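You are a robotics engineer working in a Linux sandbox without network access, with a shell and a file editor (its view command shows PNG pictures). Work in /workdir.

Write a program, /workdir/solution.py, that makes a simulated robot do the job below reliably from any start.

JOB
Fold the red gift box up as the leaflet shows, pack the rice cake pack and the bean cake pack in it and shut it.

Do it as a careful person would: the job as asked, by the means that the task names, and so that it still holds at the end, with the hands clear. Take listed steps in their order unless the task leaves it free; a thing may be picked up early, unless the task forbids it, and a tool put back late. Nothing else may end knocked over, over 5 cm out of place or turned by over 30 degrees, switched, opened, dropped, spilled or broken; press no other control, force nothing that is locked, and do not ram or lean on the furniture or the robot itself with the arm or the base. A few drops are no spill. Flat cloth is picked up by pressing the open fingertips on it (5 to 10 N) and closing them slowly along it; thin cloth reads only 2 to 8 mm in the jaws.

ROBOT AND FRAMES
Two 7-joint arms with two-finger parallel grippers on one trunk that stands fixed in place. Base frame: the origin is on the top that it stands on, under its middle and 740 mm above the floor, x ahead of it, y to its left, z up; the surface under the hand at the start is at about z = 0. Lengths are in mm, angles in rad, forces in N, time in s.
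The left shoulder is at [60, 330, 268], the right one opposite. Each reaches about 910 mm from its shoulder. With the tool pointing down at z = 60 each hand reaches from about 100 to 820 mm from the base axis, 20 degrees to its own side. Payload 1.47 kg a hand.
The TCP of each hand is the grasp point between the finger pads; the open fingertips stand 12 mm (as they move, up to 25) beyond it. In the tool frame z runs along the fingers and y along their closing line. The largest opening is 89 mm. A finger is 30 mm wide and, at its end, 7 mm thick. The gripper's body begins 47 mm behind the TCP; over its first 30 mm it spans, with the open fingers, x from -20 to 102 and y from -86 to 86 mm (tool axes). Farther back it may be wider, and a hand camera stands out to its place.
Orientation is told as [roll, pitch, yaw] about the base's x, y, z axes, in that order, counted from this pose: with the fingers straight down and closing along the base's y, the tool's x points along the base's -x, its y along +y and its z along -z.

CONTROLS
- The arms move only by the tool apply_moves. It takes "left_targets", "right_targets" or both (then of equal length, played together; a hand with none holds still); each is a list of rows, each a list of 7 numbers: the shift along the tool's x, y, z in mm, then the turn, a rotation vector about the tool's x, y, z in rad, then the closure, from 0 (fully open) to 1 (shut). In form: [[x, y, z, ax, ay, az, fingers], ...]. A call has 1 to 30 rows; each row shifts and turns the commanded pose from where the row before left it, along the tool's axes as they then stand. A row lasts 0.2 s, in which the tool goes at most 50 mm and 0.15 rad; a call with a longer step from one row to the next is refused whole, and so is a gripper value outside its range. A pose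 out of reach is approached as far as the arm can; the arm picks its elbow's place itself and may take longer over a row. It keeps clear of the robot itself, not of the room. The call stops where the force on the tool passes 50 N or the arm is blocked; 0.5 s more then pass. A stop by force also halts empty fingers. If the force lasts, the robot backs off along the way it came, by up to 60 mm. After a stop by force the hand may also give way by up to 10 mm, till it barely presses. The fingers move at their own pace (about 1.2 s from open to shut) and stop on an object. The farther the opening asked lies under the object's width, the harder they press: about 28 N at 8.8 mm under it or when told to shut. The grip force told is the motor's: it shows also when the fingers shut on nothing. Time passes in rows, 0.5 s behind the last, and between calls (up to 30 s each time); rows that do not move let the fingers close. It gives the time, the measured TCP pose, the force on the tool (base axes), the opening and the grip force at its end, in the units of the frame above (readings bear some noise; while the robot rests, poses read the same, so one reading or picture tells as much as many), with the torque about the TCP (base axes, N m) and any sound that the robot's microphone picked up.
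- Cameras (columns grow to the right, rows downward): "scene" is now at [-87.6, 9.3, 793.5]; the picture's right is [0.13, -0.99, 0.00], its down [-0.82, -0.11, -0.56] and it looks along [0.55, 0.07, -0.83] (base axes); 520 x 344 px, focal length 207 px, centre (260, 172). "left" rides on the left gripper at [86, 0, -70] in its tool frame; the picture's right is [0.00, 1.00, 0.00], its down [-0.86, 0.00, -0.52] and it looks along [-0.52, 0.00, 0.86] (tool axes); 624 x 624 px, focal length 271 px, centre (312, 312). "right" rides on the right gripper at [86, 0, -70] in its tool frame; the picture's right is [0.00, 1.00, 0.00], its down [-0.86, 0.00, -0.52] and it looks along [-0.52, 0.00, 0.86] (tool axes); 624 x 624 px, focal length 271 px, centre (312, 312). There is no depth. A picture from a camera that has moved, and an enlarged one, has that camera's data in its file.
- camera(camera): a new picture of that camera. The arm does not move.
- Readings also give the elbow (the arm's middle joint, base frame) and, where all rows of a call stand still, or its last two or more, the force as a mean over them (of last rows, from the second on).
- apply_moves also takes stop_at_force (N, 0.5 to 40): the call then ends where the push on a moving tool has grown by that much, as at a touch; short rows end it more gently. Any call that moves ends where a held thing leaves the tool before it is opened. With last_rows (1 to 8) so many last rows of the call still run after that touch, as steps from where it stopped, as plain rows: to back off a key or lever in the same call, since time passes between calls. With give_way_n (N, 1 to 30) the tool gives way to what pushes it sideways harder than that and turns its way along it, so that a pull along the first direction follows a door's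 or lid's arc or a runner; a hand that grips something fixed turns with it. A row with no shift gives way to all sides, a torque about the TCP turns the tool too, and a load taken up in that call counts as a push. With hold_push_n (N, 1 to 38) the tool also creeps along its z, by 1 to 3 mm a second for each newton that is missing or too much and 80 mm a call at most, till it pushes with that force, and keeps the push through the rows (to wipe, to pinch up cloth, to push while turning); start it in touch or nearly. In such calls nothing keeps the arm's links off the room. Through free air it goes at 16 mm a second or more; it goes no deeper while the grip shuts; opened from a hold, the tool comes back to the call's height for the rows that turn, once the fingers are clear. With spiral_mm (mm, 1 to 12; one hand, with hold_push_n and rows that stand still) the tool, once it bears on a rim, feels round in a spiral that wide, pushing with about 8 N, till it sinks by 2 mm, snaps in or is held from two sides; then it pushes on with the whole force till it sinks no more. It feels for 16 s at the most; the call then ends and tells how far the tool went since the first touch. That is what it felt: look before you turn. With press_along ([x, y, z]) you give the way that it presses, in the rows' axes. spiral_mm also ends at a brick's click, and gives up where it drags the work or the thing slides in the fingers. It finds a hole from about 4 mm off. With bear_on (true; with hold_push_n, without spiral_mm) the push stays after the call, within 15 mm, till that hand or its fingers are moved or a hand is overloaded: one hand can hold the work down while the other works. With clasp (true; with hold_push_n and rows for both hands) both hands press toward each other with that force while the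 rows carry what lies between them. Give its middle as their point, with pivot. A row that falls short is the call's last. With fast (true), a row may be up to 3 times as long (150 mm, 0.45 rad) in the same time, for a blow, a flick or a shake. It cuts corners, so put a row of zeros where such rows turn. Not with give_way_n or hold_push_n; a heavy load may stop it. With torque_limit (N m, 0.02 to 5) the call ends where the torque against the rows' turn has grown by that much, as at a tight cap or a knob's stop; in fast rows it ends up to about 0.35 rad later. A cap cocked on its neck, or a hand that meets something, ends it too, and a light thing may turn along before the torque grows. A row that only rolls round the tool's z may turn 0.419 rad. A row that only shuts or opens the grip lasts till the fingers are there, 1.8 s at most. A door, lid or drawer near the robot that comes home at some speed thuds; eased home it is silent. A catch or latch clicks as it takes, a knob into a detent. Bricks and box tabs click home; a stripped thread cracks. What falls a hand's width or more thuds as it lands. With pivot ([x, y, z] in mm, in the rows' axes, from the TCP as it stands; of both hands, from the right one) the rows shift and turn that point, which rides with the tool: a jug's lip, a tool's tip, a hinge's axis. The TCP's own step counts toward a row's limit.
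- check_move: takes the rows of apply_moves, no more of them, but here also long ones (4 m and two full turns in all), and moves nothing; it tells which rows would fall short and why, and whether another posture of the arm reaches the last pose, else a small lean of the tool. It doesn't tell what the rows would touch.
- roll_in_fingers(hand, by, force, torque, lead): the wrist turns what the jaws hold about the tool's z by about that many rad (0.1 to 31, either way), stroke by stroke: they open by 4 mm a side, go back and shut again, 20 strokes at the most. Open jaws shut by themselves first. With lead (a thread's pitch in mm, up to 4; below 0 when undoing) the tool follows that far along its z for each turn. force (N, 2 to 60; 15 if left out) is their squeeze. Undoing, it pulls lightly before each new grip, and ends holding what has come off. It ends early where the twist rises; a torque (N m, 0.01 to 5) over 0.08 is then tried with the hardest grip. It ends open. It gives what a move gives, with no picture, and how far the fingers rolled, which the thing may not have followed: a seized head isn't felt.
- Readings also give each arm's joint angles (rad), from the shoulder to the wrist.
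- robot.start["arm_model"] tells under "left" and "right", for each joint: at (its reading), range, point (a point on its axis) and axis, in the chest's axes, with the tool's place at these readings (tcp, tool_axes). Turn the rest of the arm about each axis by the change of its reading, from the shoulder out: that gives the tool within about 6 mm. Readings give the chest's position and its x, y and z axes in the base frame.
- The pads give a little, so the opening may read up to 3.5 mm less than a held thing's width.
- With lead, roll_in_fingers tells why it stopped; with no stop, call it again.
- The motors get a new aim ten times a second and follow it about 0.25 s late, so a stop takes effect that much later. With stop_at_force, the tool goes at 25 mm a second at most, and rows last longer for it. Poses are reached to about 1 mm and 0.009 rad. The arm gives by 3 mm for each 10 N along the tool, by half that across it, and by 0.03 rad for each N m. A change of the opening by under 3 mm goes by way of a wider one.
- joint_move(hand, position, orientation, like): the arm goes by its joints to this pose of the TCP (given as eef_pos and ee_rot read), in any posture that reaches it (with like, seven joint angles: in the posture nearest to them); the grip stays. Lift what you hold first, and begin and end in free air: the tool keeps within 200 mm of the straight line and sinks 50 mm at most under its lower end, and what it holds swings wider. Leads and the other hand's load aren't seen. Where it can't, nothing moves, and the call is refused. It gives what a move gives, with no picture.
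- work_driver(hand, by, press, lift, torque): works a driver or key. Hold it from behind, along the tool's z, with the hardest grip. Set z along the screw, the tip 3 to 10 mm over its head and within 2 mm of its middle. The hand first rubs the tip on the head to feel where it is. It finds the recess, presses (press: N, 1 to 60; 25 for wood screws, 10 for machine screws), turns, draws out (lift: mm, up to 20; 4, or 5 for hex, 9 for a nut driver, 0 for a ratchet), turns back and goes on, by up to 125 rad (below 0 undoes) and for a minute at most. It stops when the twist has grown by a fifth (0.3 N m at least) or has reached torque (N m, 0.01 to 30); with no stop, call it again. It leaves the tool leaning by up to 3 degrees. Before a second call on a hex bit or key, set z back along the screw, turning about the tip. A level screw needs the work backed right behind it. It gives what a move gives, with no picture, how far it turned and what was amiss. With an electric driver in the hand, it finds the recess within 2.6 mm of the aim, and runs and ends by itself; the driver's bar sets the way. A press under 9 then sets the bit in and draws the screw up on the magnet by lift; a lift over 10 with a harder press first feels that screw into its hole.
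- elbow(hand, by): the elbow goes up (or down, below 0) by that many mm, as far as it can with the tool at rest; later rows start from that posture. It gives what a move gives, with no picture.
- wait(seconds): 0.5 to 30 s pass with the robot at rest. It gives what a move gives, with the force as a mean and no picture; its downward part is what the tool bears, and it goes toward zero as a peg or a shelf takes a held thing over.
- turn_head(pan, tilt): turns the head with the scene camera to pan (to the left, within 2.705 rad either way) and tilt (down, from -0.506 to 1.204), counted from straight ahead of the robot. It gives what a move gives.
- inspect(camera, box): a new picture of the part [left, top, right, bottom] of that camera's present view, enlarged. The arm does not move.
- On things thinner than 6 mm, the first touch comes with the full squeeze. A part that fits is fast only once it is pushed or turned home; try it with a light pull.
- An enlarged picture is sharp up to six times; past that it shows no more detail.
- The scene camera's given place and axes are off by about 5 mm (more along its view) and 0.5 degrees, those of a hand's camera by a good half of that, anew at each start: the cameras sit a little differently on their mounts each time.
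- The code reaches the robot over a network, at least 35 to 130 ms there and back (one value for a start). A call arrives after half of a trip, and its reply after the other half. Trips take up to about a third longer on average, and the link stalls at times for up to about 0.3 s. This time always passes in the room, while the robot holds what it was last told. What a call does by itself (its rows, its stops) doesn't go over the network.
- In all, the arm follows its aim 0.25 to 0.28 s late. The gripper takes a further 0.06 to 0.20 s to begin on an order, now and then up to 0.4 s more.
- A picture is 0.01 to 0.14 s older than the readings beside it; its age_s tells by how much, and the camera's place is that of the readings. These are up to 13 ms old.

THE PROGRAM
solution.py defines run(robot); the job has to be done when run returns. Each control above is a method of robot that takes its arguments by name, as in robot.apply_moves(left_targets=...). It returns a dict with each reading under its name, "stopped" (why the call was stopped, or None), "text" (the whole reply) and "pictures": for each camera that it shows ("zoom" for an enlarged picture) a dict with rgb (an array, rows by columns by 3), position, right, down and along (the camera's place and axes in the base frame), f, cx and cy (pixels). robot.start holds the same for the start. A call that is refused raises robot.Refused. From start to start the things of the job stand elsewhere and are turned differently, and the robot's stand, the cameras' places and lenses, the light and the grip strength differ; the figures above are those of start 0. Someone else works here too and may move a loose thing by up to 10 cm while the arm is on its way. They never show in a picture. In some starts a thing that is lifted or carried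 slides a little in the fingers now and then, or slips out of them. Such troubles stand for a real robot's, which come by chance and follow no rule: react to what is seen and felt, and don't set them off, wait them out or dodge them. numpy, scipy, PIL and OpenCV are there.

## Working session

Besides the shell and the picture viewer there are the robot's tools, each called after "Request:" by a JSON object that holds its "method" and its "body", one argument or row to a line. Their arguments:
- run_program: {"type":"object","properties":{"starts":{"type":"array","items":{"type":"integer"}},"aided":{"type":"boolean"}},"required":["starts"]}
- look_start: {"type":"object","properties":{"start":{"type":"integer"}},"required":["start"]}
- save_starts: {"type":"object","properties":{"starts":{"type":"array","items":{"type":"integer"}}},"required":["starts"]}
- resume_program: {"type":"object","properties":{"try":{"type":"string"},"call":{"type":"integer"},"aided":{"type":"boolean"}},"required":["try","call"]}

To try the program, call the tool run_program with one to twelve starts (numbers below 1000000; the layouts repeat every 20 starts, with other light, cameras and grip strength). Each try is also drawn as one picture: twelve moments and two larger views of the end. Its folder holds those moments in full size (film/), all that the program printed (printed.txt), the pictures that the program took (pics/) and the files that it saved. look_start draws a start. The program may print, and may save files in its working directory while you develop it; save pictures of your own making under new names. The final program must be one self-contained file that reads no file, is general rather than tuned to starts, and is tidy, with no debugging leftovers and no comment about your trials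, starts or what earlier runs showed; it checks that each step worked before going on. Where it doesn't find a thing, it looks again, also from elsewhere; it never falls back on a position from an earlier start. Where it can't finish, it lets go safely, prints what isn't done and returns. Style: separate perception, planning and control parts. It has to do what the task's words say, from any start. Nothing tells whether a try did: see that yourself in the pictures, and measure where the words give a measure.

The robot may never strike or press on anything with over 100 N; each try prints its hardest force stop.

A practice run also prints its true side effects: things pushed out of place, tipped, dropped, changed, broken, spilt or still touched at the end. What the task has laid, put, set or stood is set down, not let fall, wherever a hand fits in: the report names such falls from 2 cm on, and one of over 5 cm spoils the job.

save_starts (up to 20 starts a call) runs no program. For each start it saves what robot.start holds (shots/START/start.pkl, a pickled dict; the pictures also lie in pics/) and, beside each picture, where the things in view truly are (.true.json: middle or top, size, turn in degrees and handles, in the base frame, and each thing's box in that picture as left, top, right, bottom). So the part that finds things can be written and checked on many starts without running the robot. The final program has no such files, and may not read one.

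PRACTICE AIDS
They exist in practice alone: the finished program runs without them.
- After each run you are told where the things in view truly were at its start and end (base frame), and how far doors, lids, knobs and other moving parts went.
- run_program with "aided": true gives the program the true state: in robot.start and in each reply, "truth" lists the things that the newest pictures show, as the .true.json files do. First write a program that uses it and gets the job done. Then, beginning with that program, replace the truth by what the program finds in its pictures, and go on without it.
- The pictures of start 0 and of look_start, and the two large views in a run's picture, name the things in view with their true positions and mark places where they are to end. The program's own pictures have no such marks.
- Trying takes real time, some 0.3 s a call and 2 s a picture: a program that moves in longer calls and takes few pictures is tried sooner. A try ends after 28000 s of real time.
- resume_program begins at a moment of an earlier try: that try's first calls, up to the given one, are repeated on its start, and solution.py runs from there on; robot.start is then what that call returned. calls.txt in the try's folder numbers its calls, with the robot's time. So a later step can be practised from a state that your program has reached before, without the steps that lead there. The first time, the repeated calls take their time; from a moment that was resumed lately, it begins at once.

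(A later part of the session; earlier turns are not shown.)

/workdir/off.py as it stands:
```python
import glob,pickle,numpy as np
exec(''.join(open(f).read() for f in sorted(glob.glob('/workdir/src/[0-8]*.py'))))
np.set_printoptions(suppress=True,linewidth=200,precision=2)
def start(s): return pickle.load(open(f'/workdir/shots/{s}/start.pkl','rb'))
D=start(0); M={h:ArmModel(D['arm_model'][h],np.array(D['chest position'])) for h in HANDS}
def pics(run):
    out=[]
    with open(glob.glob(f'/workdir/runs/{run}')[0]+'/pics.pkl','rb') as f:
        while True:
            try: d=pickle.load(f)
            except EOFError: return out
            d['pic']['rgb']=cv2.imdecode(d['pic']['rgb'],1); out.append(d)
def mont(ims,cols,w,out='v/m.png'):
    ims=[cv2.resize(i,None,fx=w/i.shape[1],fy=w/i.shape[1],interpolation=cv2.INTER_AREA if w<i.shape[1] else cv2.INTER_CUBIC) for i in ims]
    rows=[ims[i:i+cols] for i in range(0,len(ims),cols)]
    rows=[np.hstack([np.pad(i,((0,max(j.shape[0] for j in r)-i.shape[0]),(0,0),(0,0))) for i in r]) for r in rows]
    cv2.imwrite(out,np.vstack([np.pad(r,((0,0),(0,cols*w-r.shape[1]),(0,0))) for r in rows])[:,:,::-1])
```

```bash
cd /workdir && cat runs/047_start14/log.txt | cut -c1-110 | tail -18; for s in 1 2 4 16; do echo $s; grep -E " c[0-7][0-9] " runs/047_start$s/log.txt | cut -c1-80; grep -A1 REFUSED runs/047_start$s/log.txt | head -2| cut -c1-120; done; python - <<'E'
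from off import *
for p in pics('047_start14'): print(p['n'],p['cam'],np.array(p['reading']['left_joint angles']))
ims=[]
for r in ['041_start0','041_start9']+['047_start%d'%s for s in (1,2,4,6,14,16)]:
    ims.append(pics(r)[0]['pic']['rgb'])
mont(ims,2,700)
E
```

```text
9 inspect scene 
10 inspect scene 
11 14 hover L 407,160,247 w89 F0,0,0 o0 e-1 
12 16 hover L 485,-98,174 w89 F0,0,0 o0 e27 
13 18 hover L 485,-98,174 w0 F0,0,0 o0 e27 
14 camera left 
15 19 hover L 405,-37,174 w0 F-1,1,0 o0 e26 
16 camera left 
17 21 hover L 411,-41,176 w0 F1,0,0 o0 e11 
18 22 hover L 417,-43,174 w0 F0,0,-1 o0 e2 
19 25 hover L 422,-46,175 w0 F1,0,0 o0 e53 
20 26 hover L 428,-50,175 w0 F0,0,-1 o0 e46 
21 27 hover L 435,-52,175 w0 F0,0,0 o0 e38 
22 28 hover L 440,-55,174 w0 F0,0,0 o0 e31 
23 30 hover L 452,-60,175 w0 F0,0,0 o0 e18 
24 camera left 
25 31 rise L 449,-59,199 w0 F0,1,0 o0 e21  left hand out of reach, approached as far as the arm can: row 2 (ro
FAILED a move was cut short: out of reach
1
5 7 rise R 461,-32,323 w89 F0,0,0 o0 e-1 c70 
116 127 fold_ear R 400,106,42 w0 F0,0,0 o17 e-1 c74 
2
4 6 rise R 454,-86,324 w89 F0,0,0 o0 e0 c61 
119 131 fold_ear R 532,75,42 w0 F-1,0,-1 o18 e-1 c74 
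132 147 fold_ear R 304,70,43 w0 F0,0,1 o18 e-1 c67 
387 449 crease R 291,70,81 w27 F-1,0,0 o20 e-1 c68 wR=94
REFUSED joint_move it found no way there; nothing moved [549.0422895658021, 150.56463749767124, 122.82158722346858]
429 496 hover L 550,151,123 w48 F0,0,-1 o0 e0 rice=551,147,106,y165,t24
4
32 40 hold R 259,109,29 w0 F-1,-2,5 o0 e-1 c75 box=272,162,2,y-15,t0
33 40 press R 259,109,29 w0 F-1,-3,9 o0 e-1 c75 
34 41 press R 259,109,29 w0 F-2,-4,15 o0 e-1 c74 
35 42 press R 259,109,29 w0 F-1,-4,17 o-1 e-1 c74 
36 42 press R 259,109,29 w0 F-3,-2,16 o0 e-1 c73 
37 43 press R 259,109,29 w0 F-1,-2,16 o0 e-1 c73 
38 44 press R 259,109,29 w0 F-1,-2,18 o0 e-1 c73 
94 101 prise_up R 364,59,34 w55 F0,0,0 o18 e0 c75 
95 103 prise_up R 366,66,25 w55 F0,-2,3 o19 e0 c76 
96 104 press R 366,66,25 w55 F0,-4,2 o18 e0 c77 
97 104 press R 366,67,25 w56 F-1,-4,1 o19 e0 c77 
98 105 press R 366,67,25 w56 F1,-5,-1 o19 e0 c78 
99 106 press R 366,67,24 w56 F0,-7,2 o19 e0 c79 
100 106 press R 366,68,24 w56 F-1,-10,2 o18 e0 c79 
103 112 crease R 365,62,29 w55 F-1,1,0 o19 e0 c75 
116 128 fold_ear R 484,66,45 w0 F1,0,0 o18 e-1 c78 
129 145 fold_ear R 250,62,44 w0 F0,1,0 o18 e-1 c47 
372 417 prise_up R 261,80,34 w55 F0,0,0 o21 e0 c77 
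373 418 prise_up R 262,86,24 w55 F0,-2,3 o21 e0 c78 
374 419 press R 262,87,25 w56 F0,-4,3 o20 e0 c79 
380 427 crease R 261,81,26 w55 F0,0,-1 o22 e0 c73 
381 431 crease R 267,154,45 w27 F2,0,2 o22 e-9 c67 wR=162
382 435 crease R 266,154,44 w27 F0,0,2 o22 e-10 c67 wR=163
383 437 crease R 259,71,82 w27 F0,1,0 o21 e-1 c53 wR=94
384 438 rise R 259,72,123 w27 F0,-1,-1 o20 e1 c79 
REFUSED joint_move it found no way there; nothing moved [542.6852289180359, 165.5787041494841, 122.54411276867248]
413 467 hover L 544,166,122 w48 F1,0,-1 o0 e-1 rice=545,165,106,y-18,t12
16
36 46 hold R 286,97,29 w0 F-1,0,4 o0 e0 c74 
37 47 press R 286,98,29 w0 F-2,-3,10 o-1 e0 c74 
38 48 press R 286,98,29 w0 F-3,-5,13 o0 e0 c74 
39 49 press R 286,98,29 w0 F-2,-4,17 o0 e0 c74 
40 50 press R 286,97,29 w0 F0,-1,14 o-1 e0 c73 
41 50 press R 286,98,29 w0 F-2,-2,19 o0 e0 c73 
117 131 fold_ear R 348,76,42 w0 F-1,-1,-1 o17 e0 c62 
368 420 crease R 265,164,46 w27 F0,0,1 o22 e-9 c72 wR=160
369 424 crease R 265,164,45 w27 F0,-1,2 o21 e-9 c71 wR=161
370 426 crease R 258,84,78 w27 F0,0,0 o21 e-1 c57 wR=93
REFUSED joint_move it found no way there; nothing moved [643.0, 46.0, 118.01659420284375]
405 457 hover L 616,79,126 w50 F0,0,0 o0 e21  left hand out of reach, approached as far as the arm can: row 3 (row 3: th
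8 scene [ 0.52 -0.83 -0.55  2.33 -0.39  1.57  0.13]
9 scene [ 0.52 -0.83 -0.55  2.33 -0.39  1.57  0.13]
10 scene [ 0.52 -0.83 -0.55  2.33 -0.39  1.57  0.13]
14 left [ 0.19  0.65  0.81  1.5  -0.49  1.21  1.74]
16 left [-0.31  0.46  1.27  1.97 -0.51  1.08  1.58]
24 left [ 0.7   1.07  0.36  0.58  2.82 -1.52  1.82]
```

View /workdir/v/m.png

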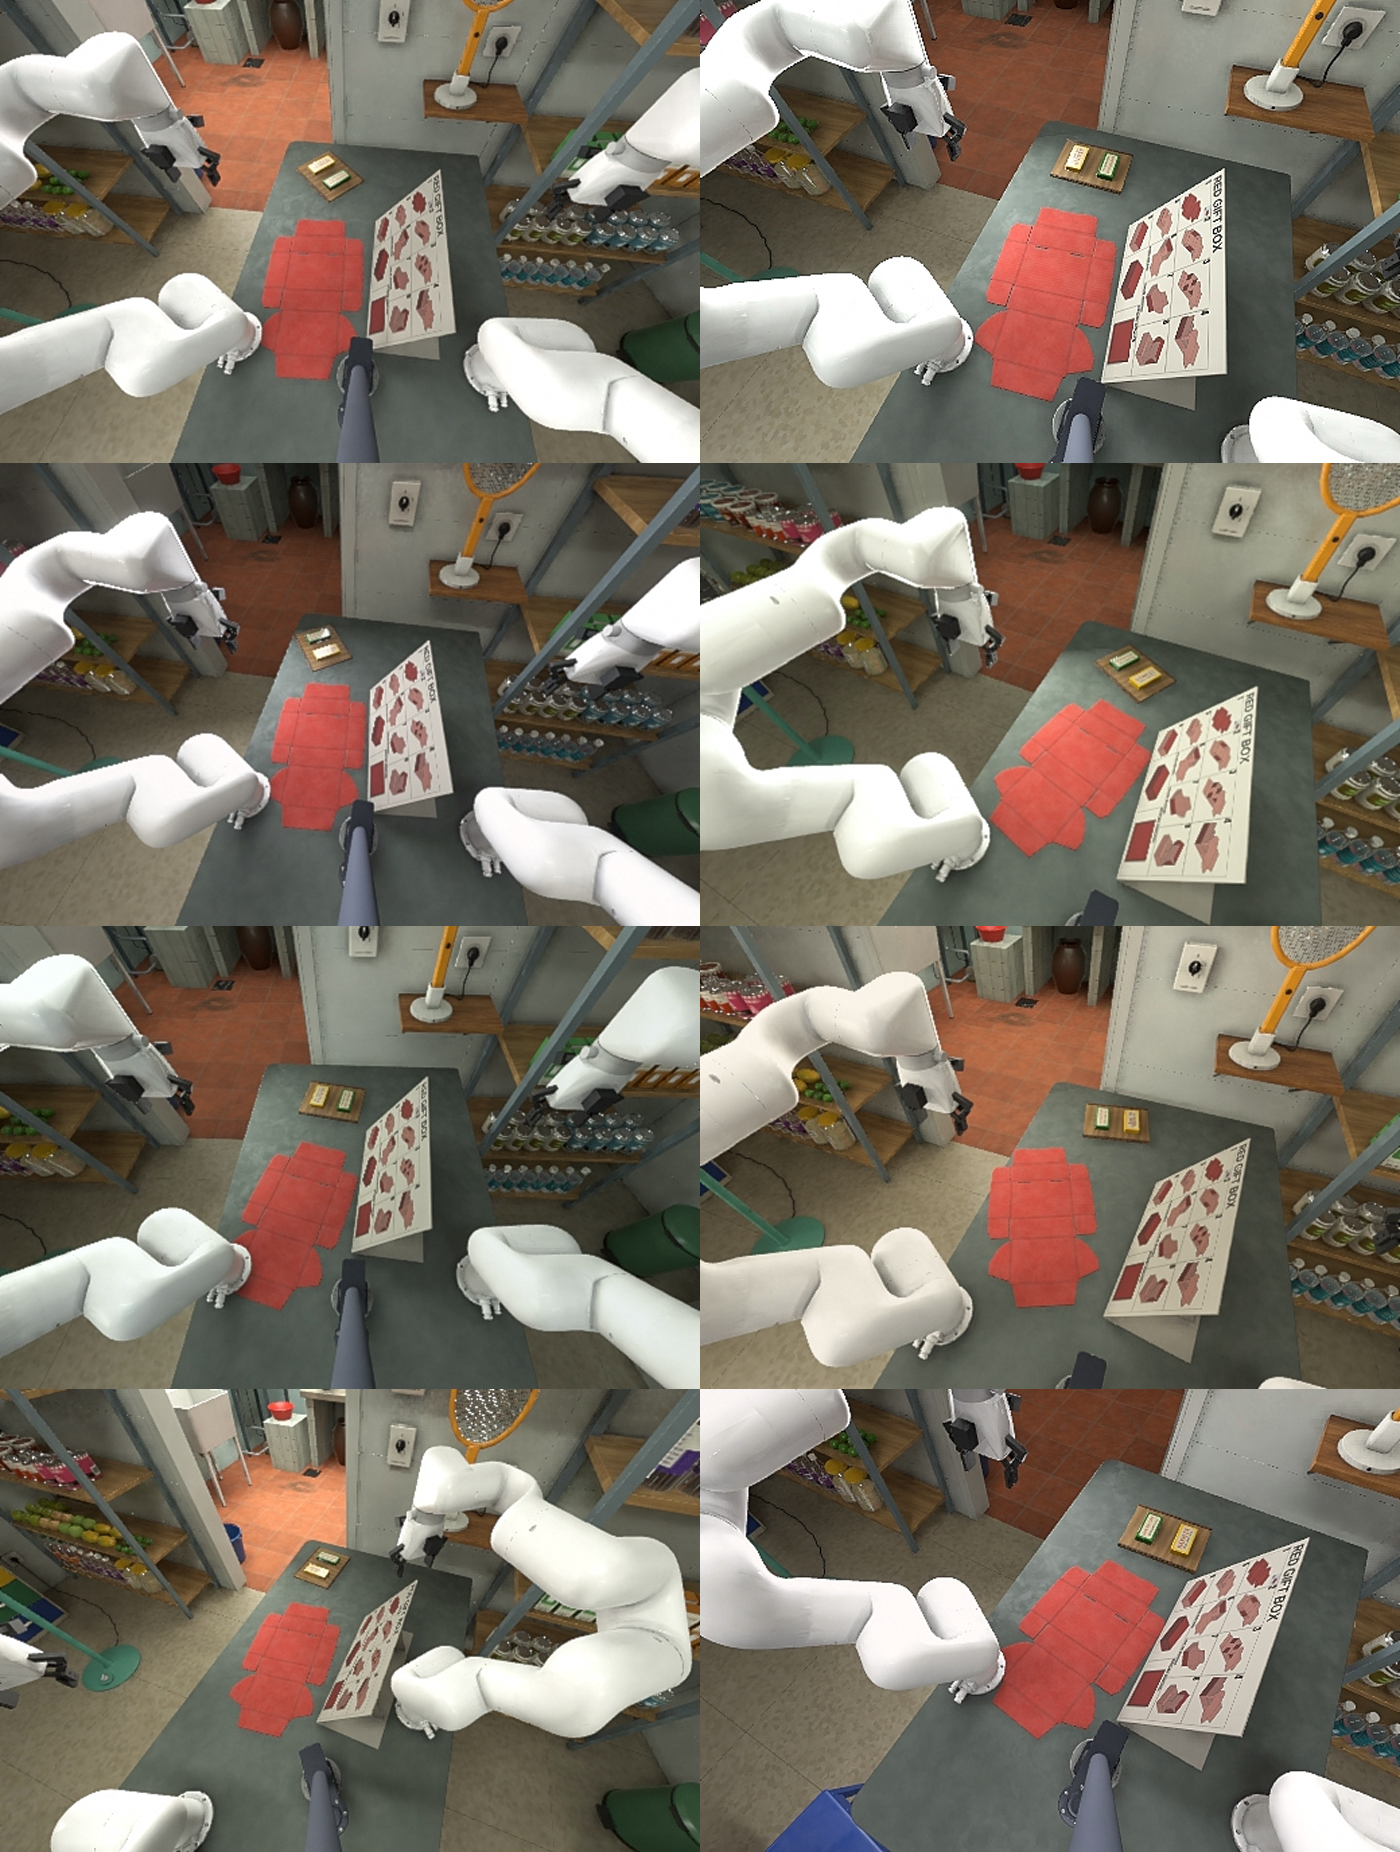

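```bash
cd /workdir && python - <<'E'
from off import *
ims=[]
for r in ['041_start0','041_start9']+['047_start%d'%s for s in (1,2,4,6,14,16)]:
    ims.append(pics(r)[2]['pic']['rgb'][40:290,110:420])
for r in ['043_start9']+['047_start%d'%s for s in (1,2,4)]:
    P=pics(r)
    ims+=[p['pic']['rgb'][60:540] for p in P if p['cam']=='left' and 'find_pack' in p['stack']]
    ims+=[p['pic']['rgb'][60:540] for p in P if p['cam']=='left' and p['stack'][3]=='pack'][:1]
mont(ims,4,380)
E
```

```text
(no output)
```

View /workdir/v/m.png

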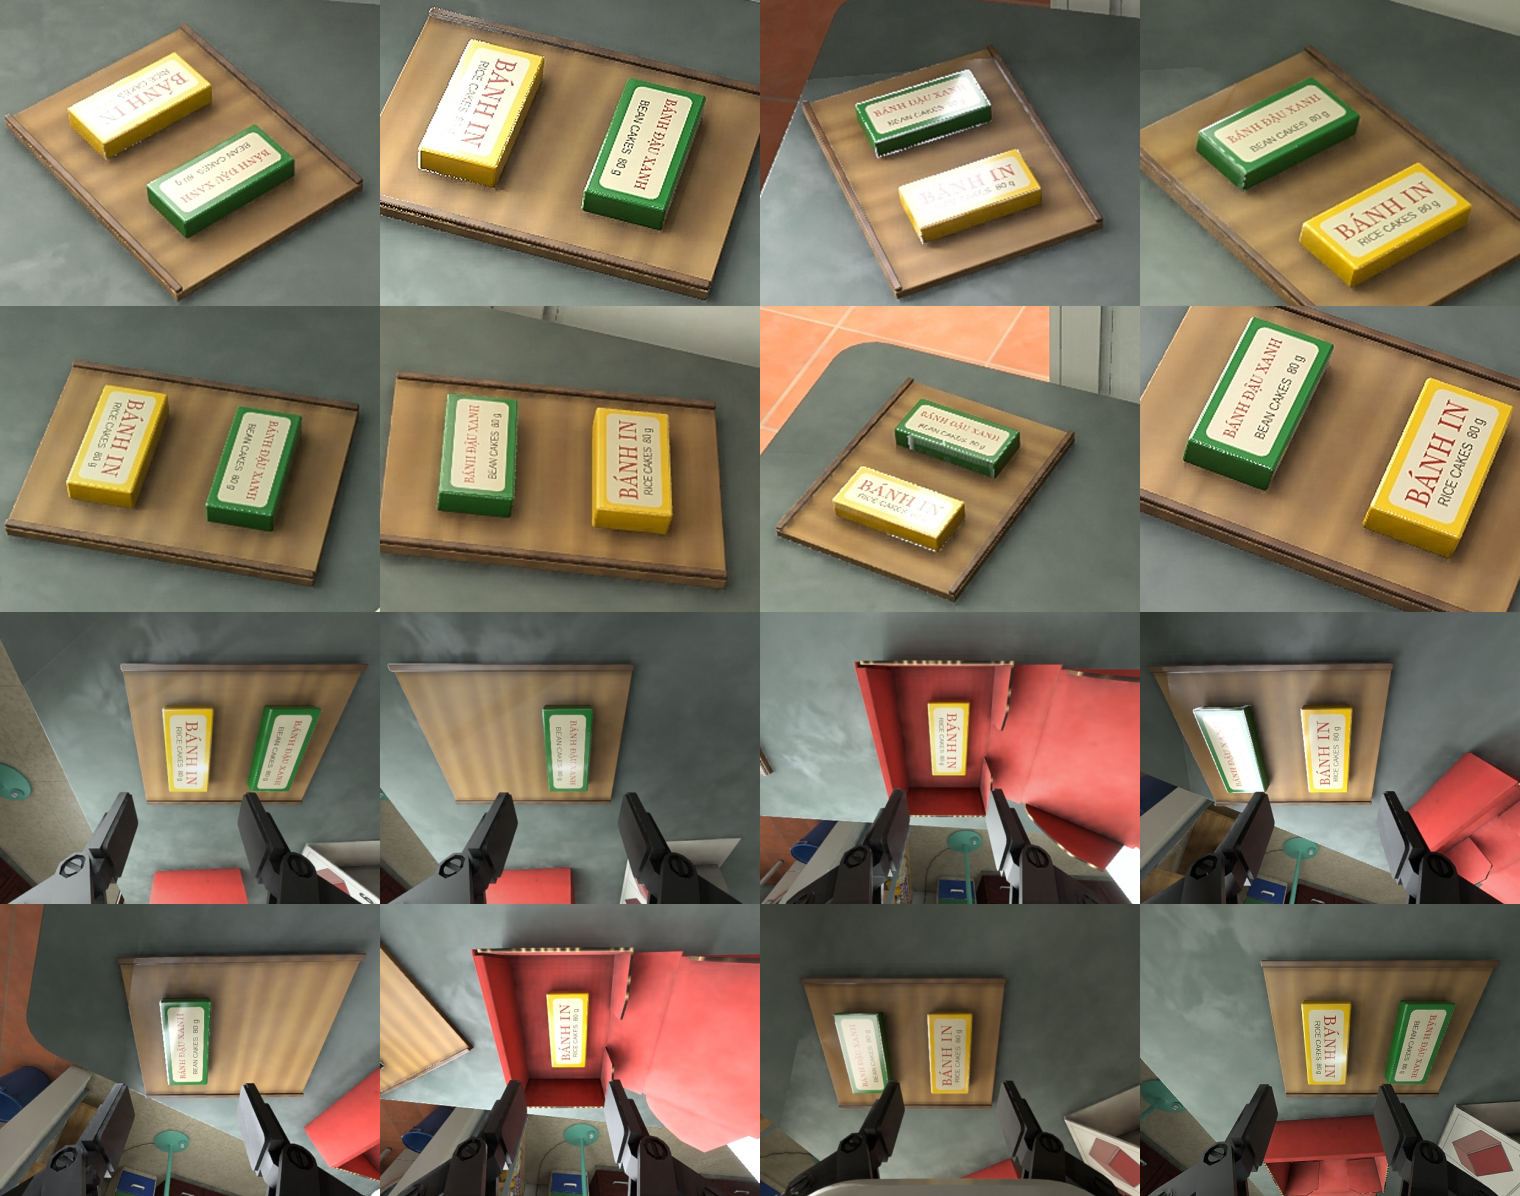

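```bash
cd /workdir && ls && wc -l src/*
```

```text
build.py
dev9.sh
ed.py
exp
lay.py
lg
mont.py
off.py
old
pics
runs
shots
solution.py
src
start0
summ.py
t.py
v
wp.py
   94 src/10_geometry.py
   69 src/20_box.py
  111 src/40_arm.py
   58 src/45_room.py
   44 src/47_grasp.py
  148 src/50_folds.py
  108 src/60_control.py
  252 src/70_job.py
   87 src/dev.py
  971 total
```

```bash
cd /workdir && cat src/00* src/10_geometry.py src/20_box.py src/40_arm.py src/45_room.py src/47_grasp.py
```

```text
"""Folds the red gift box as its leaflet shows, packs the two cakes and shuts it.

Card springs back by almost half of a fold, so each panel is bent past its place until it
stands there by itself. One hand holds the box down while the other folds.

Lengths are in mm, angles in degrees, forces in N. The box's frame has its origin under the
middle of the floor, u towards the double front wall, v to the left of that, z up.
"""
import re

import cv2
import numpy as np
from scipy import ndimage
from scipy.optimize import least_squares
from scipy.spatial.transform import Rotation

# ======================================================================================
# Geometry
# ======================================================================================

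HANDS = ("left", "right")
SIGN = {"left": 1, "right": -1}
OTHER = {"left": "right", "right": "left"}
UP = np.array([0.0, 0.0, 1.0])


class Unfinished(Exception):
    """A step of the job did not work."""


def vec(*parts):
    return np.array(parts, float)


def unit(v):
    return v / np.linalg.norm(v, axis=-1, keepdims=True)


def sin(degrees):
    return np.sin(np.radians(degrees))


def cos(degrees):
    return np.cos(np.radians(degrees))


def wrap(degrees, period=360.0):
    return (degrees + period / 2) % period - period / 2


def heading(degrees):
    return vec(cos(degrees), sin(degrees), 0)


def bearing(v):
    return np.degrees(np.arctan2(v[1], v[0]))


def turn(axis, degrees):
    return cv2.Rodrigues(unit(np.asarray(axis, float)) * np.radians(degrees))[0]


def steps(first, last, most):
    """Even steps of at most `most` from just after `first` up to `last`."""
    return np.linspace(first, last, int(np.ceil(abs(last - first) / most)) + 1)[1:]


def between(keys, parts=4):
    """The first of these tuples, then even steps on through the others."""
    keys = np.array(keys, float)
    return [keys[0]] + [a + share * (b - a) for a, b in zip(keys, keys[1:]) for share in steps(0, 1, 1 / parts)]


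class Frame:
    """A place and a heading on the table."""

    def __init__(self, x, y, yaw):
        self.origin, self.yaw = vec(x, y, 0), float(yaw)
        self.axes = turn(UP, yaw)

    def world(self, points):
        return self.origin + np.asarray(points, float) @ self.axes.T

    def local(self, points):
        return (np.asarray(points, float) - self.origin) @ self.axes

    def shifted(self, u, v, yaw=0.0):
        return Frame(*self.world([u, v, 0])[:2], self.yaw + yaw)

    def way_to(self, goal, parts=10):
        ends = (*self.origin[:2], self.yaw), (*goal.origin[:2], self.yaw + wrap(goal.yaw - self.yaw))
        return [Frame(*place) for place in between(ends, parts)[1:]]



# ======================================================================================
# The box
# ======================================================================================

CARD = 3.0
HALF_LENGTH, HALF_WIDTH, WALL = 64.0, 86.3, 61.0
EAR_HINGE = 60.5
U, V = vec(1, 0, 0), vec(0, 1, 0)


class Panel:
    """A stiff piece of the blank, as it lies flat. `out` points from its crease to its free edge."""

    def __init__(self, parent, hinge, out, outline):
        self.parent, self.hinge, self.out = parent, vec(*hinge, CARD / 2), vec(*out, 0)
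        self.outline = np.array(outline, float)
        self.length = float(np.max((self.outline - self.hinge[:2]) @ self.out[:2]))

    def mirrored(self):
        return Panel(self.parent.replace("left", "right"), self.hinge[:2] * (1, -1),
                     self.out[:2] * (1, -1), self.outline[::-1] * (1, -1))

    def outside(self, angle, distance):
        """The point of the outer face at `distance` from the crease, when folded by `angle`."""
        along, normal = cos(angle) * self.out + sin(angle) * UP, sin(angle) * self.out - cos(angle) * UP
        return self.hinge + distance * along + CARD / 2 * normal


def both_halves(half):
    return half + [(u, -v) for u, v in reversed(half)]


# The floor and the back wall share a crease, and each of them is measured against the table.
PANELS = {
    "floor": Panel("", (-64, 0), (1, 0), both_halves([(64, 86.3), (-64, 86.3)])),
    "front wall": Panel("floor", (64, 0), (1, 0), both_halves([(125.4, 87.5), (64, 87.5)])),
    "wall top": Panel("front wall", (125.4, 0), (1, 0), both_halves([(132.4, 83.3), (125.4, 83.3)])),
    "inner wall": Panel("wall top", (132.4, 0), (1, 0), both_halves(
        [(189.8, 29), (192.8, 32), (192.8, 62.3), (189.8, 65.3), (189.8, 80.2), (132.4, 83.3)])),
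    "back wall": Panel("", (-64, 0), (-1, 0), both_halves([(-64, 86.2), (-125, 86.2)])),
    "lid": Panel("back wall", (-125, 0), (-1, 0), both_halves([(-125, 82), (-243.5, 82)])),
    "flap": Panel("lid", (-243.5, -12), (-1, 0), both_halves([(-243.5, 77), (-296, 65)])),
    "left side": Panel("floor", (0, 86.3), (0, 1), [(60.5, 86.3), (60.5, 146.8), (-60.5, 146.8), (-60.5, 86.3)]),
    "left front ear": Panel("left side", (60.5, 117), (1, 0),
                            [(60.5, 89.4), (120, 89.4), (120, 134.8), (100, 144.8), (60.5, 144.8)]),
    "left back ear": Panel("left side", (-60.5, 117), (-1, 0),
                           [(-60.5, 144.8), (-100.5, 144.8), (-120.5, 134.8), (-120.5, 89.4), (-60.5, 89.4)]),
    "left wing": Panel("lid", (-201, 82), (0, 1), [(-132, 82), (-134.5, 93), (-144, 105), (-153.5, 113.5),
                                                   (-170, 124), (-190, 134.3), (-216.5, 134.3), (-237, 82)]),
}
PANELS.update({name.replace("left", "right"): panel.mirrored() for name, panel in PANELS.items() if "left" in name})
FLAT = dict.fromkeys(PANELS, 0.0)


def placements(folds):
    """For each panel, the turn and the shift that take it from the flat blank to its folded place."""
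    placed = {"": (np.eye(3), np.zeros(3))}
    for name, panel in PANELS.items():
        axes, origin = placed[panel.parent]
        folded = axes @ turn((panel.out[1], -panel.out[0], 0), folds.get(name, 0.0))
        placed[name] = folded, origin + (axes - folded) @ panel.hinge
    return placed


def folded_point(name, folds, point):
    axes, origin = placements(folds)[name]
    return origin + axes @ point


# ======================================================================================
# Planning: the arms
# ======================================================================================

WIDE = 89.0
SHOULDERS = {"left": vec(60, 330, 267), "right": vec(60, -330, 267)}


def finger_reach(opening):
    """How far the fingertips stand beyond the TCP; they swing on links."""
    return np.sqrt(55.0 ** 2 - (opening / 2 - 9) ** 2) - 29.9


class Pose:
    """The TCP's place, the tool's axes and the opening of one hand."""

    def __init__(self, place, axes, opening):
        self.place, self.axes, self.opening = np.asarray(place, float), axes, float(opening)

    def moved(self, shift):
        return Pose(self.place + shift, self.axes, self.opening)

    def opened(self, opening):
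        return Pose(self.place, self.axes, opening)

    def tip(self, towards=None):
        """The middle between the fingertips, or the pad's edge on the side `towards`."""
        side = 0 if towards is None else np.sign(self.axes[:, 1] @ towards)
        return self.place + self.axes @ vec(0, side * self.opening / 2, finger_reach(self.opening))


def hand_pose(frame, tip, camera, opening=0.0, lean=(0, 0), pad=None):
    """The pose that has the fingertips at `tip`, all given in `frame`.

    camera: the bearing of the hand's camera from the fingers. lean: how far the hand leans
    towards u and v. pad: the side of the finger whose pad's edge is meant, if not the middle.
    """
    axes = turn(UP, camera) @ np.diag([1.0, -1.0, -1.0])
    amount = np.hypot(lean[0], lean[1])
    if amount > 0:
        axes = turn(vec(-lean[1], lean[0], 0), amount) @ axes
    pose = Pose(np.zeros(3), frame.axes @ axes, opening)
    return pose.moved(frame.world(tip) - pose.tip(None if pad is None else frame.axes @ pad))


def touch_pose(frame, point, normal, camera, lean=(0, 0)):
    """The pose in which the shut fingers just touch a face at `point`."""
    pose, normal = hand_pose(frame, point, camera, 0, lean), frame.axes @ normal
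    return pose.moved(np.abs(normal @ pose.axes[:, :2]) @ (13.5, 5.5) * normal)


class ArmModel:
    """Forward and inverse kinematics of one arm."""

    def __init__(self, model, chest):
        self.rest = np.array(model["at"])
        self.limits = np.array(model["range"]).T
        self.points = np.array(model["point"] + [model["tcp"]]) + chest
        self.joint_axes = unit(np.array(model["axis"]))
        self.tool_axes = np.array(model["tool_axes"]).T

    def forward(self, angles):
        """The places of the seven joints and the TCP, and the tool's axes."""
        rotation, places = np.eye(3), [self.points[0]]
        for i, change in enumerate(angles - self.rest):
            rotation = rotation @ cv2.Rodrigues(self.joint_axes[i] * change)[0]
            places.append(places[-1] + rotation @ (self.points[i + 1] - self.points[i]))
        return np.array(places), rotation @ self.tool_axes

    def solve(self, pose, seed, wishes):
        """Joint angles for `pose` that keep `wishes(angles, places)` small, and how badly they miss."""
        def misses(angles):
            places, axes = self.forward(angles)
            return np.concatenate([places[7] - pose.place, 200 * (axes - pose.axes).ravel(), wishes(angles, places)])
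        low, high = self.limits[0] + 0.05, self.limits[1] - 0.05
        fit = least_squares(misses, np.clip(seed, low + 0.01, high - 0.01), bounds=(low, high), max_nfev=60, ftol=1e-4)
        return fit.x, fit.cost

    def posture(self, pose, swing):
        """Joint angles for `pose` with the elbow swung about `swing` to the left, and little twist in the arm."""
        line = unit(pose.place - 247 * pose.axes[:, 2] - self.points[0])
        left = unit(np.cross(UP, line))
        wanted = cos(swing) * np.cross(line, left) + sin(swing) * left

        def wishes(angles, places):
            elbow = places[3] - places[0]
            return np.append(30 * (unit(elbow - (elbow @ line) * line) - wanted), (8 * angles[2], 2 * angles[4]))
        upright = vec(0, 0, 0, 2.2, 0, 1.0, 0)
        upright[0] = np.radians(wrap(bearing(line) - bearing(self.forward(upright)[0][5] - self.points[0])))
        seeds = [upright + (swing / 50, -abs(swing) / 80, -swing / 50, 0, 0, 0, roll) for roll in (-1.5, 1.5)]
        return min((self.solve(pose, seed, wishes) for seed in seeds), key=lambda fit: fit[1])[0]

    def swing(self, angles):
        """How far the elbow is swung to the left of upright."""
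        places = self.forward(angles)[0] - self.points[0]
        left = unit(np.cross(UP, places[5]))
        return np.degrees(np.arctan2(places[3] @ left, places[3] @ np.cross(unit(places[5]), left)))

    def legs(self, first, last, splits=3):
        """Postures up to `last` such that the tool neither sinks nor strays between them."""
        middle = (first + last) / 2
        (a, a_axes), (b, b_axes), (m, m_axes) = (self.forward(angles) for angles in (first, last, middle))
        place, down = (a[7] + b[7]) / 2, unit(a_axes[:, 2] + b_axes[:, 2])
        if not splits or (place[2] - m[7, 2] < 10 and np.linalg.norm(place - m[7]) < 45):
            return [last]
        axes = Rotation.from_rotvec(np.cross(m_axes[:, 2], down)).as_matrix() @ m_axes
        between, _ = self.solve(Pose(place, axes, 0), middle, lambda angles, _: 3 * (angles - middle))
        return self.legs(first, between, splits - 1) + self.legs(between, last, splits - 1)



# ======================================================================================
# Planning: a place to work
# ======================================================================================

LEAFLET_HALF, LEAFLET_HEIGHT = vec(210, 96.5), 265.0
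BOARD_HALF, BOARD_HEIGHT = vec(85, 110), 12.0
NEAREST, FARTHEST = 220.0, {"left": 690.0, "right": 650.0}
POSTS, POST_RADIUS = np.array([(60.0, 330), (60, -330), (0, 0)]), 62.0


def outline(*names):
    """Points every 12 mm round these panels, as they lie flat."""
    points = []
    for name in names:
        corners = PANELS[name].outline
        for a, b in zip(corners, np.roll(corners, -1, axis=0)):
            points += [a + share * (b - a) for share in steps(0, 1, 12 / np.linalg.norm(b - a))]
    return np.array(points)


def distance_to(frame, half, points):
    """Of points on the table from a rectangle; below 0 inside it."""
    beyond = np.abs((points - frame.origin[:2]) @ frame.axes[:2, :2]) - half
    return np.linalg.norm(np.maximum(beyond, 0), axis=-1) + np.minimum(beyond.max(axis=-1), 0)


def work_place(leaflet, board, card, hands):
    """Where the box should stand: beside the leaflet, short of the board, and handy for both arms.

    card: the points of the box that lie on the table. hands: where each hand goes down.
    """
    nearest = leaflet.local(np.zeros(3))[0]
    along, across, yaw = (grid.ravel() for grid in np.meshgrid(
        nearest + np.arange(250, 600, 6.0), np.arange(205, 336, 6.0), np.arange(-24, 25, 3.0)))
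    centres = leaflet.world(np.c_[along, across, 0 * along])[:, :2]
    c, s = cos(leaflet.yaw + yaw)[:, None], sin(leaflet.yaw + yaw)[:, None]

    def placed(points):
        u, v = np.asarray(points, float).T
        return centres[:, None] + np.stack([c * u - s * v, s * u + c * v], axis=-1)

    def lack(distances, wanted):
        return np.maximum(wanted - distances.min(axis=1), 0) ** 2

    card = placed(cv2.approxPolyDP(cv2.convexHull(np.float32(card)), 2, True)[:, 0])
    card = np.concatenate([card + share * (np.roll(card, 1, axis=1) - card) for share in np.arange(0, 1, 0.25)], axis=1)
    cost = 0.03 * (across - 300) ** 2 + 0.5 * yaw ** 2 + 0.002 * (along - nearest - 420) ** 2
    cost += 10 * lack(distance_to(board, BOARD_HALF, card), 20) + 10 * lack(distance_to(leaflet, LEAFLET_HALF, card), 15)
    for post in POSTS:
        cost += 0.3 * lack(np.linalg.norm(card - post, axis=-1), POST_RADIUS + 5)
    for hand, points in hands.items():
        fingers = placed(points)
        reach = np.linalg.norm(fingers - SHOULDERS[hand][:2], axis=-1)
        cost += 10 * lack(distance_to(board, BOARD_HALF, fingers), 25) + lack(distance_to(leaflet, LEAFLET_HALF, fingers), 55)
        cost += 0.3 * lack(reach, NEAREST) + lack(-reach, -FARTHEST[hand])
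    best = np.argmin(cost)
    return Frame(*centres[best], leaflet.yaw + yaw[best])
# ======================================================================================
# Planning: grasps
# ======================================================================================

PACK = vec(100, 48, 18)
LONGEST = 636.0


def stretch(hand, pose, leaflet):
    """How far the wrist is from the shoulder; counted longer where the arm must arch over the leaflet."""
    back = SHOULDERS[hand] - pose.place + 247 * pose.axes[:, 2]
    arm = 76 * unit(back - (back @ pose.axes[:, 2]) * pose.axes[:, 2]) - back
    under_arm = SHOULDERS[hand][:2] + np.linspace(0, 1, 30)[:, None] * arm[:2]
    arches = distance_to(leaflet, LEAFLET_HALF * (1, 0), under_arm).min() < 70
    return np.linalg.norm(arm) + arches * max(0.0, 32 - 0.35 * arm[2])


class Grasp:
    """How a hand holds a pack, whose frame points away from the robot."""

    def __init__(self, hand, offset, lean, roll):
        self.hand, self.offset, self.lean, self.roll = hand, offset, lean, roll

    def pose(self, pack, bottom, opening):
        pose = hand_pose(pack, (-self.offset, 0, bottom + 3), 0, PACK[1], (-self.lean, self.roll))
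        return pose.moved(np.abs(pose.axes[2, :2]) @ (13, 32) * UP).opened(opening)


def facing_away(hand, pack):
    outward = bearing(pack.origin - SHOULDERS[hand])
    return Frame(*pack.origin[:2], outward + wrap(pack.yaw - outward, 180))


def plan_grasp(pack, bottom, leaflet):
    """The most upright and central grasp within reach, or None."""
    def cost(grasp):
        length = stretch(grasp.hand, grasp.pose(facing_away(grasp.hand, pack), bottom, PACK[1]), leaflet)
        return (np.inf if length > LONGEST else
                grasp.lean + grasp.offset + 3 * abs(grasp.roll) + max(0.0, length - 615) + 40 * (grasp.hand == "right"))
    best = min((Grasp(hand, offset, lean, roll) for hand in HANDS for offset in (0, 10, 20)
                for lean in range(0, 41, 5) for roll in (0, 4, -4, 7, -7)), key=cost)
    return best if np.isfinite(cost(best)) else None

cat: 'src/00*': No such file or directory
```

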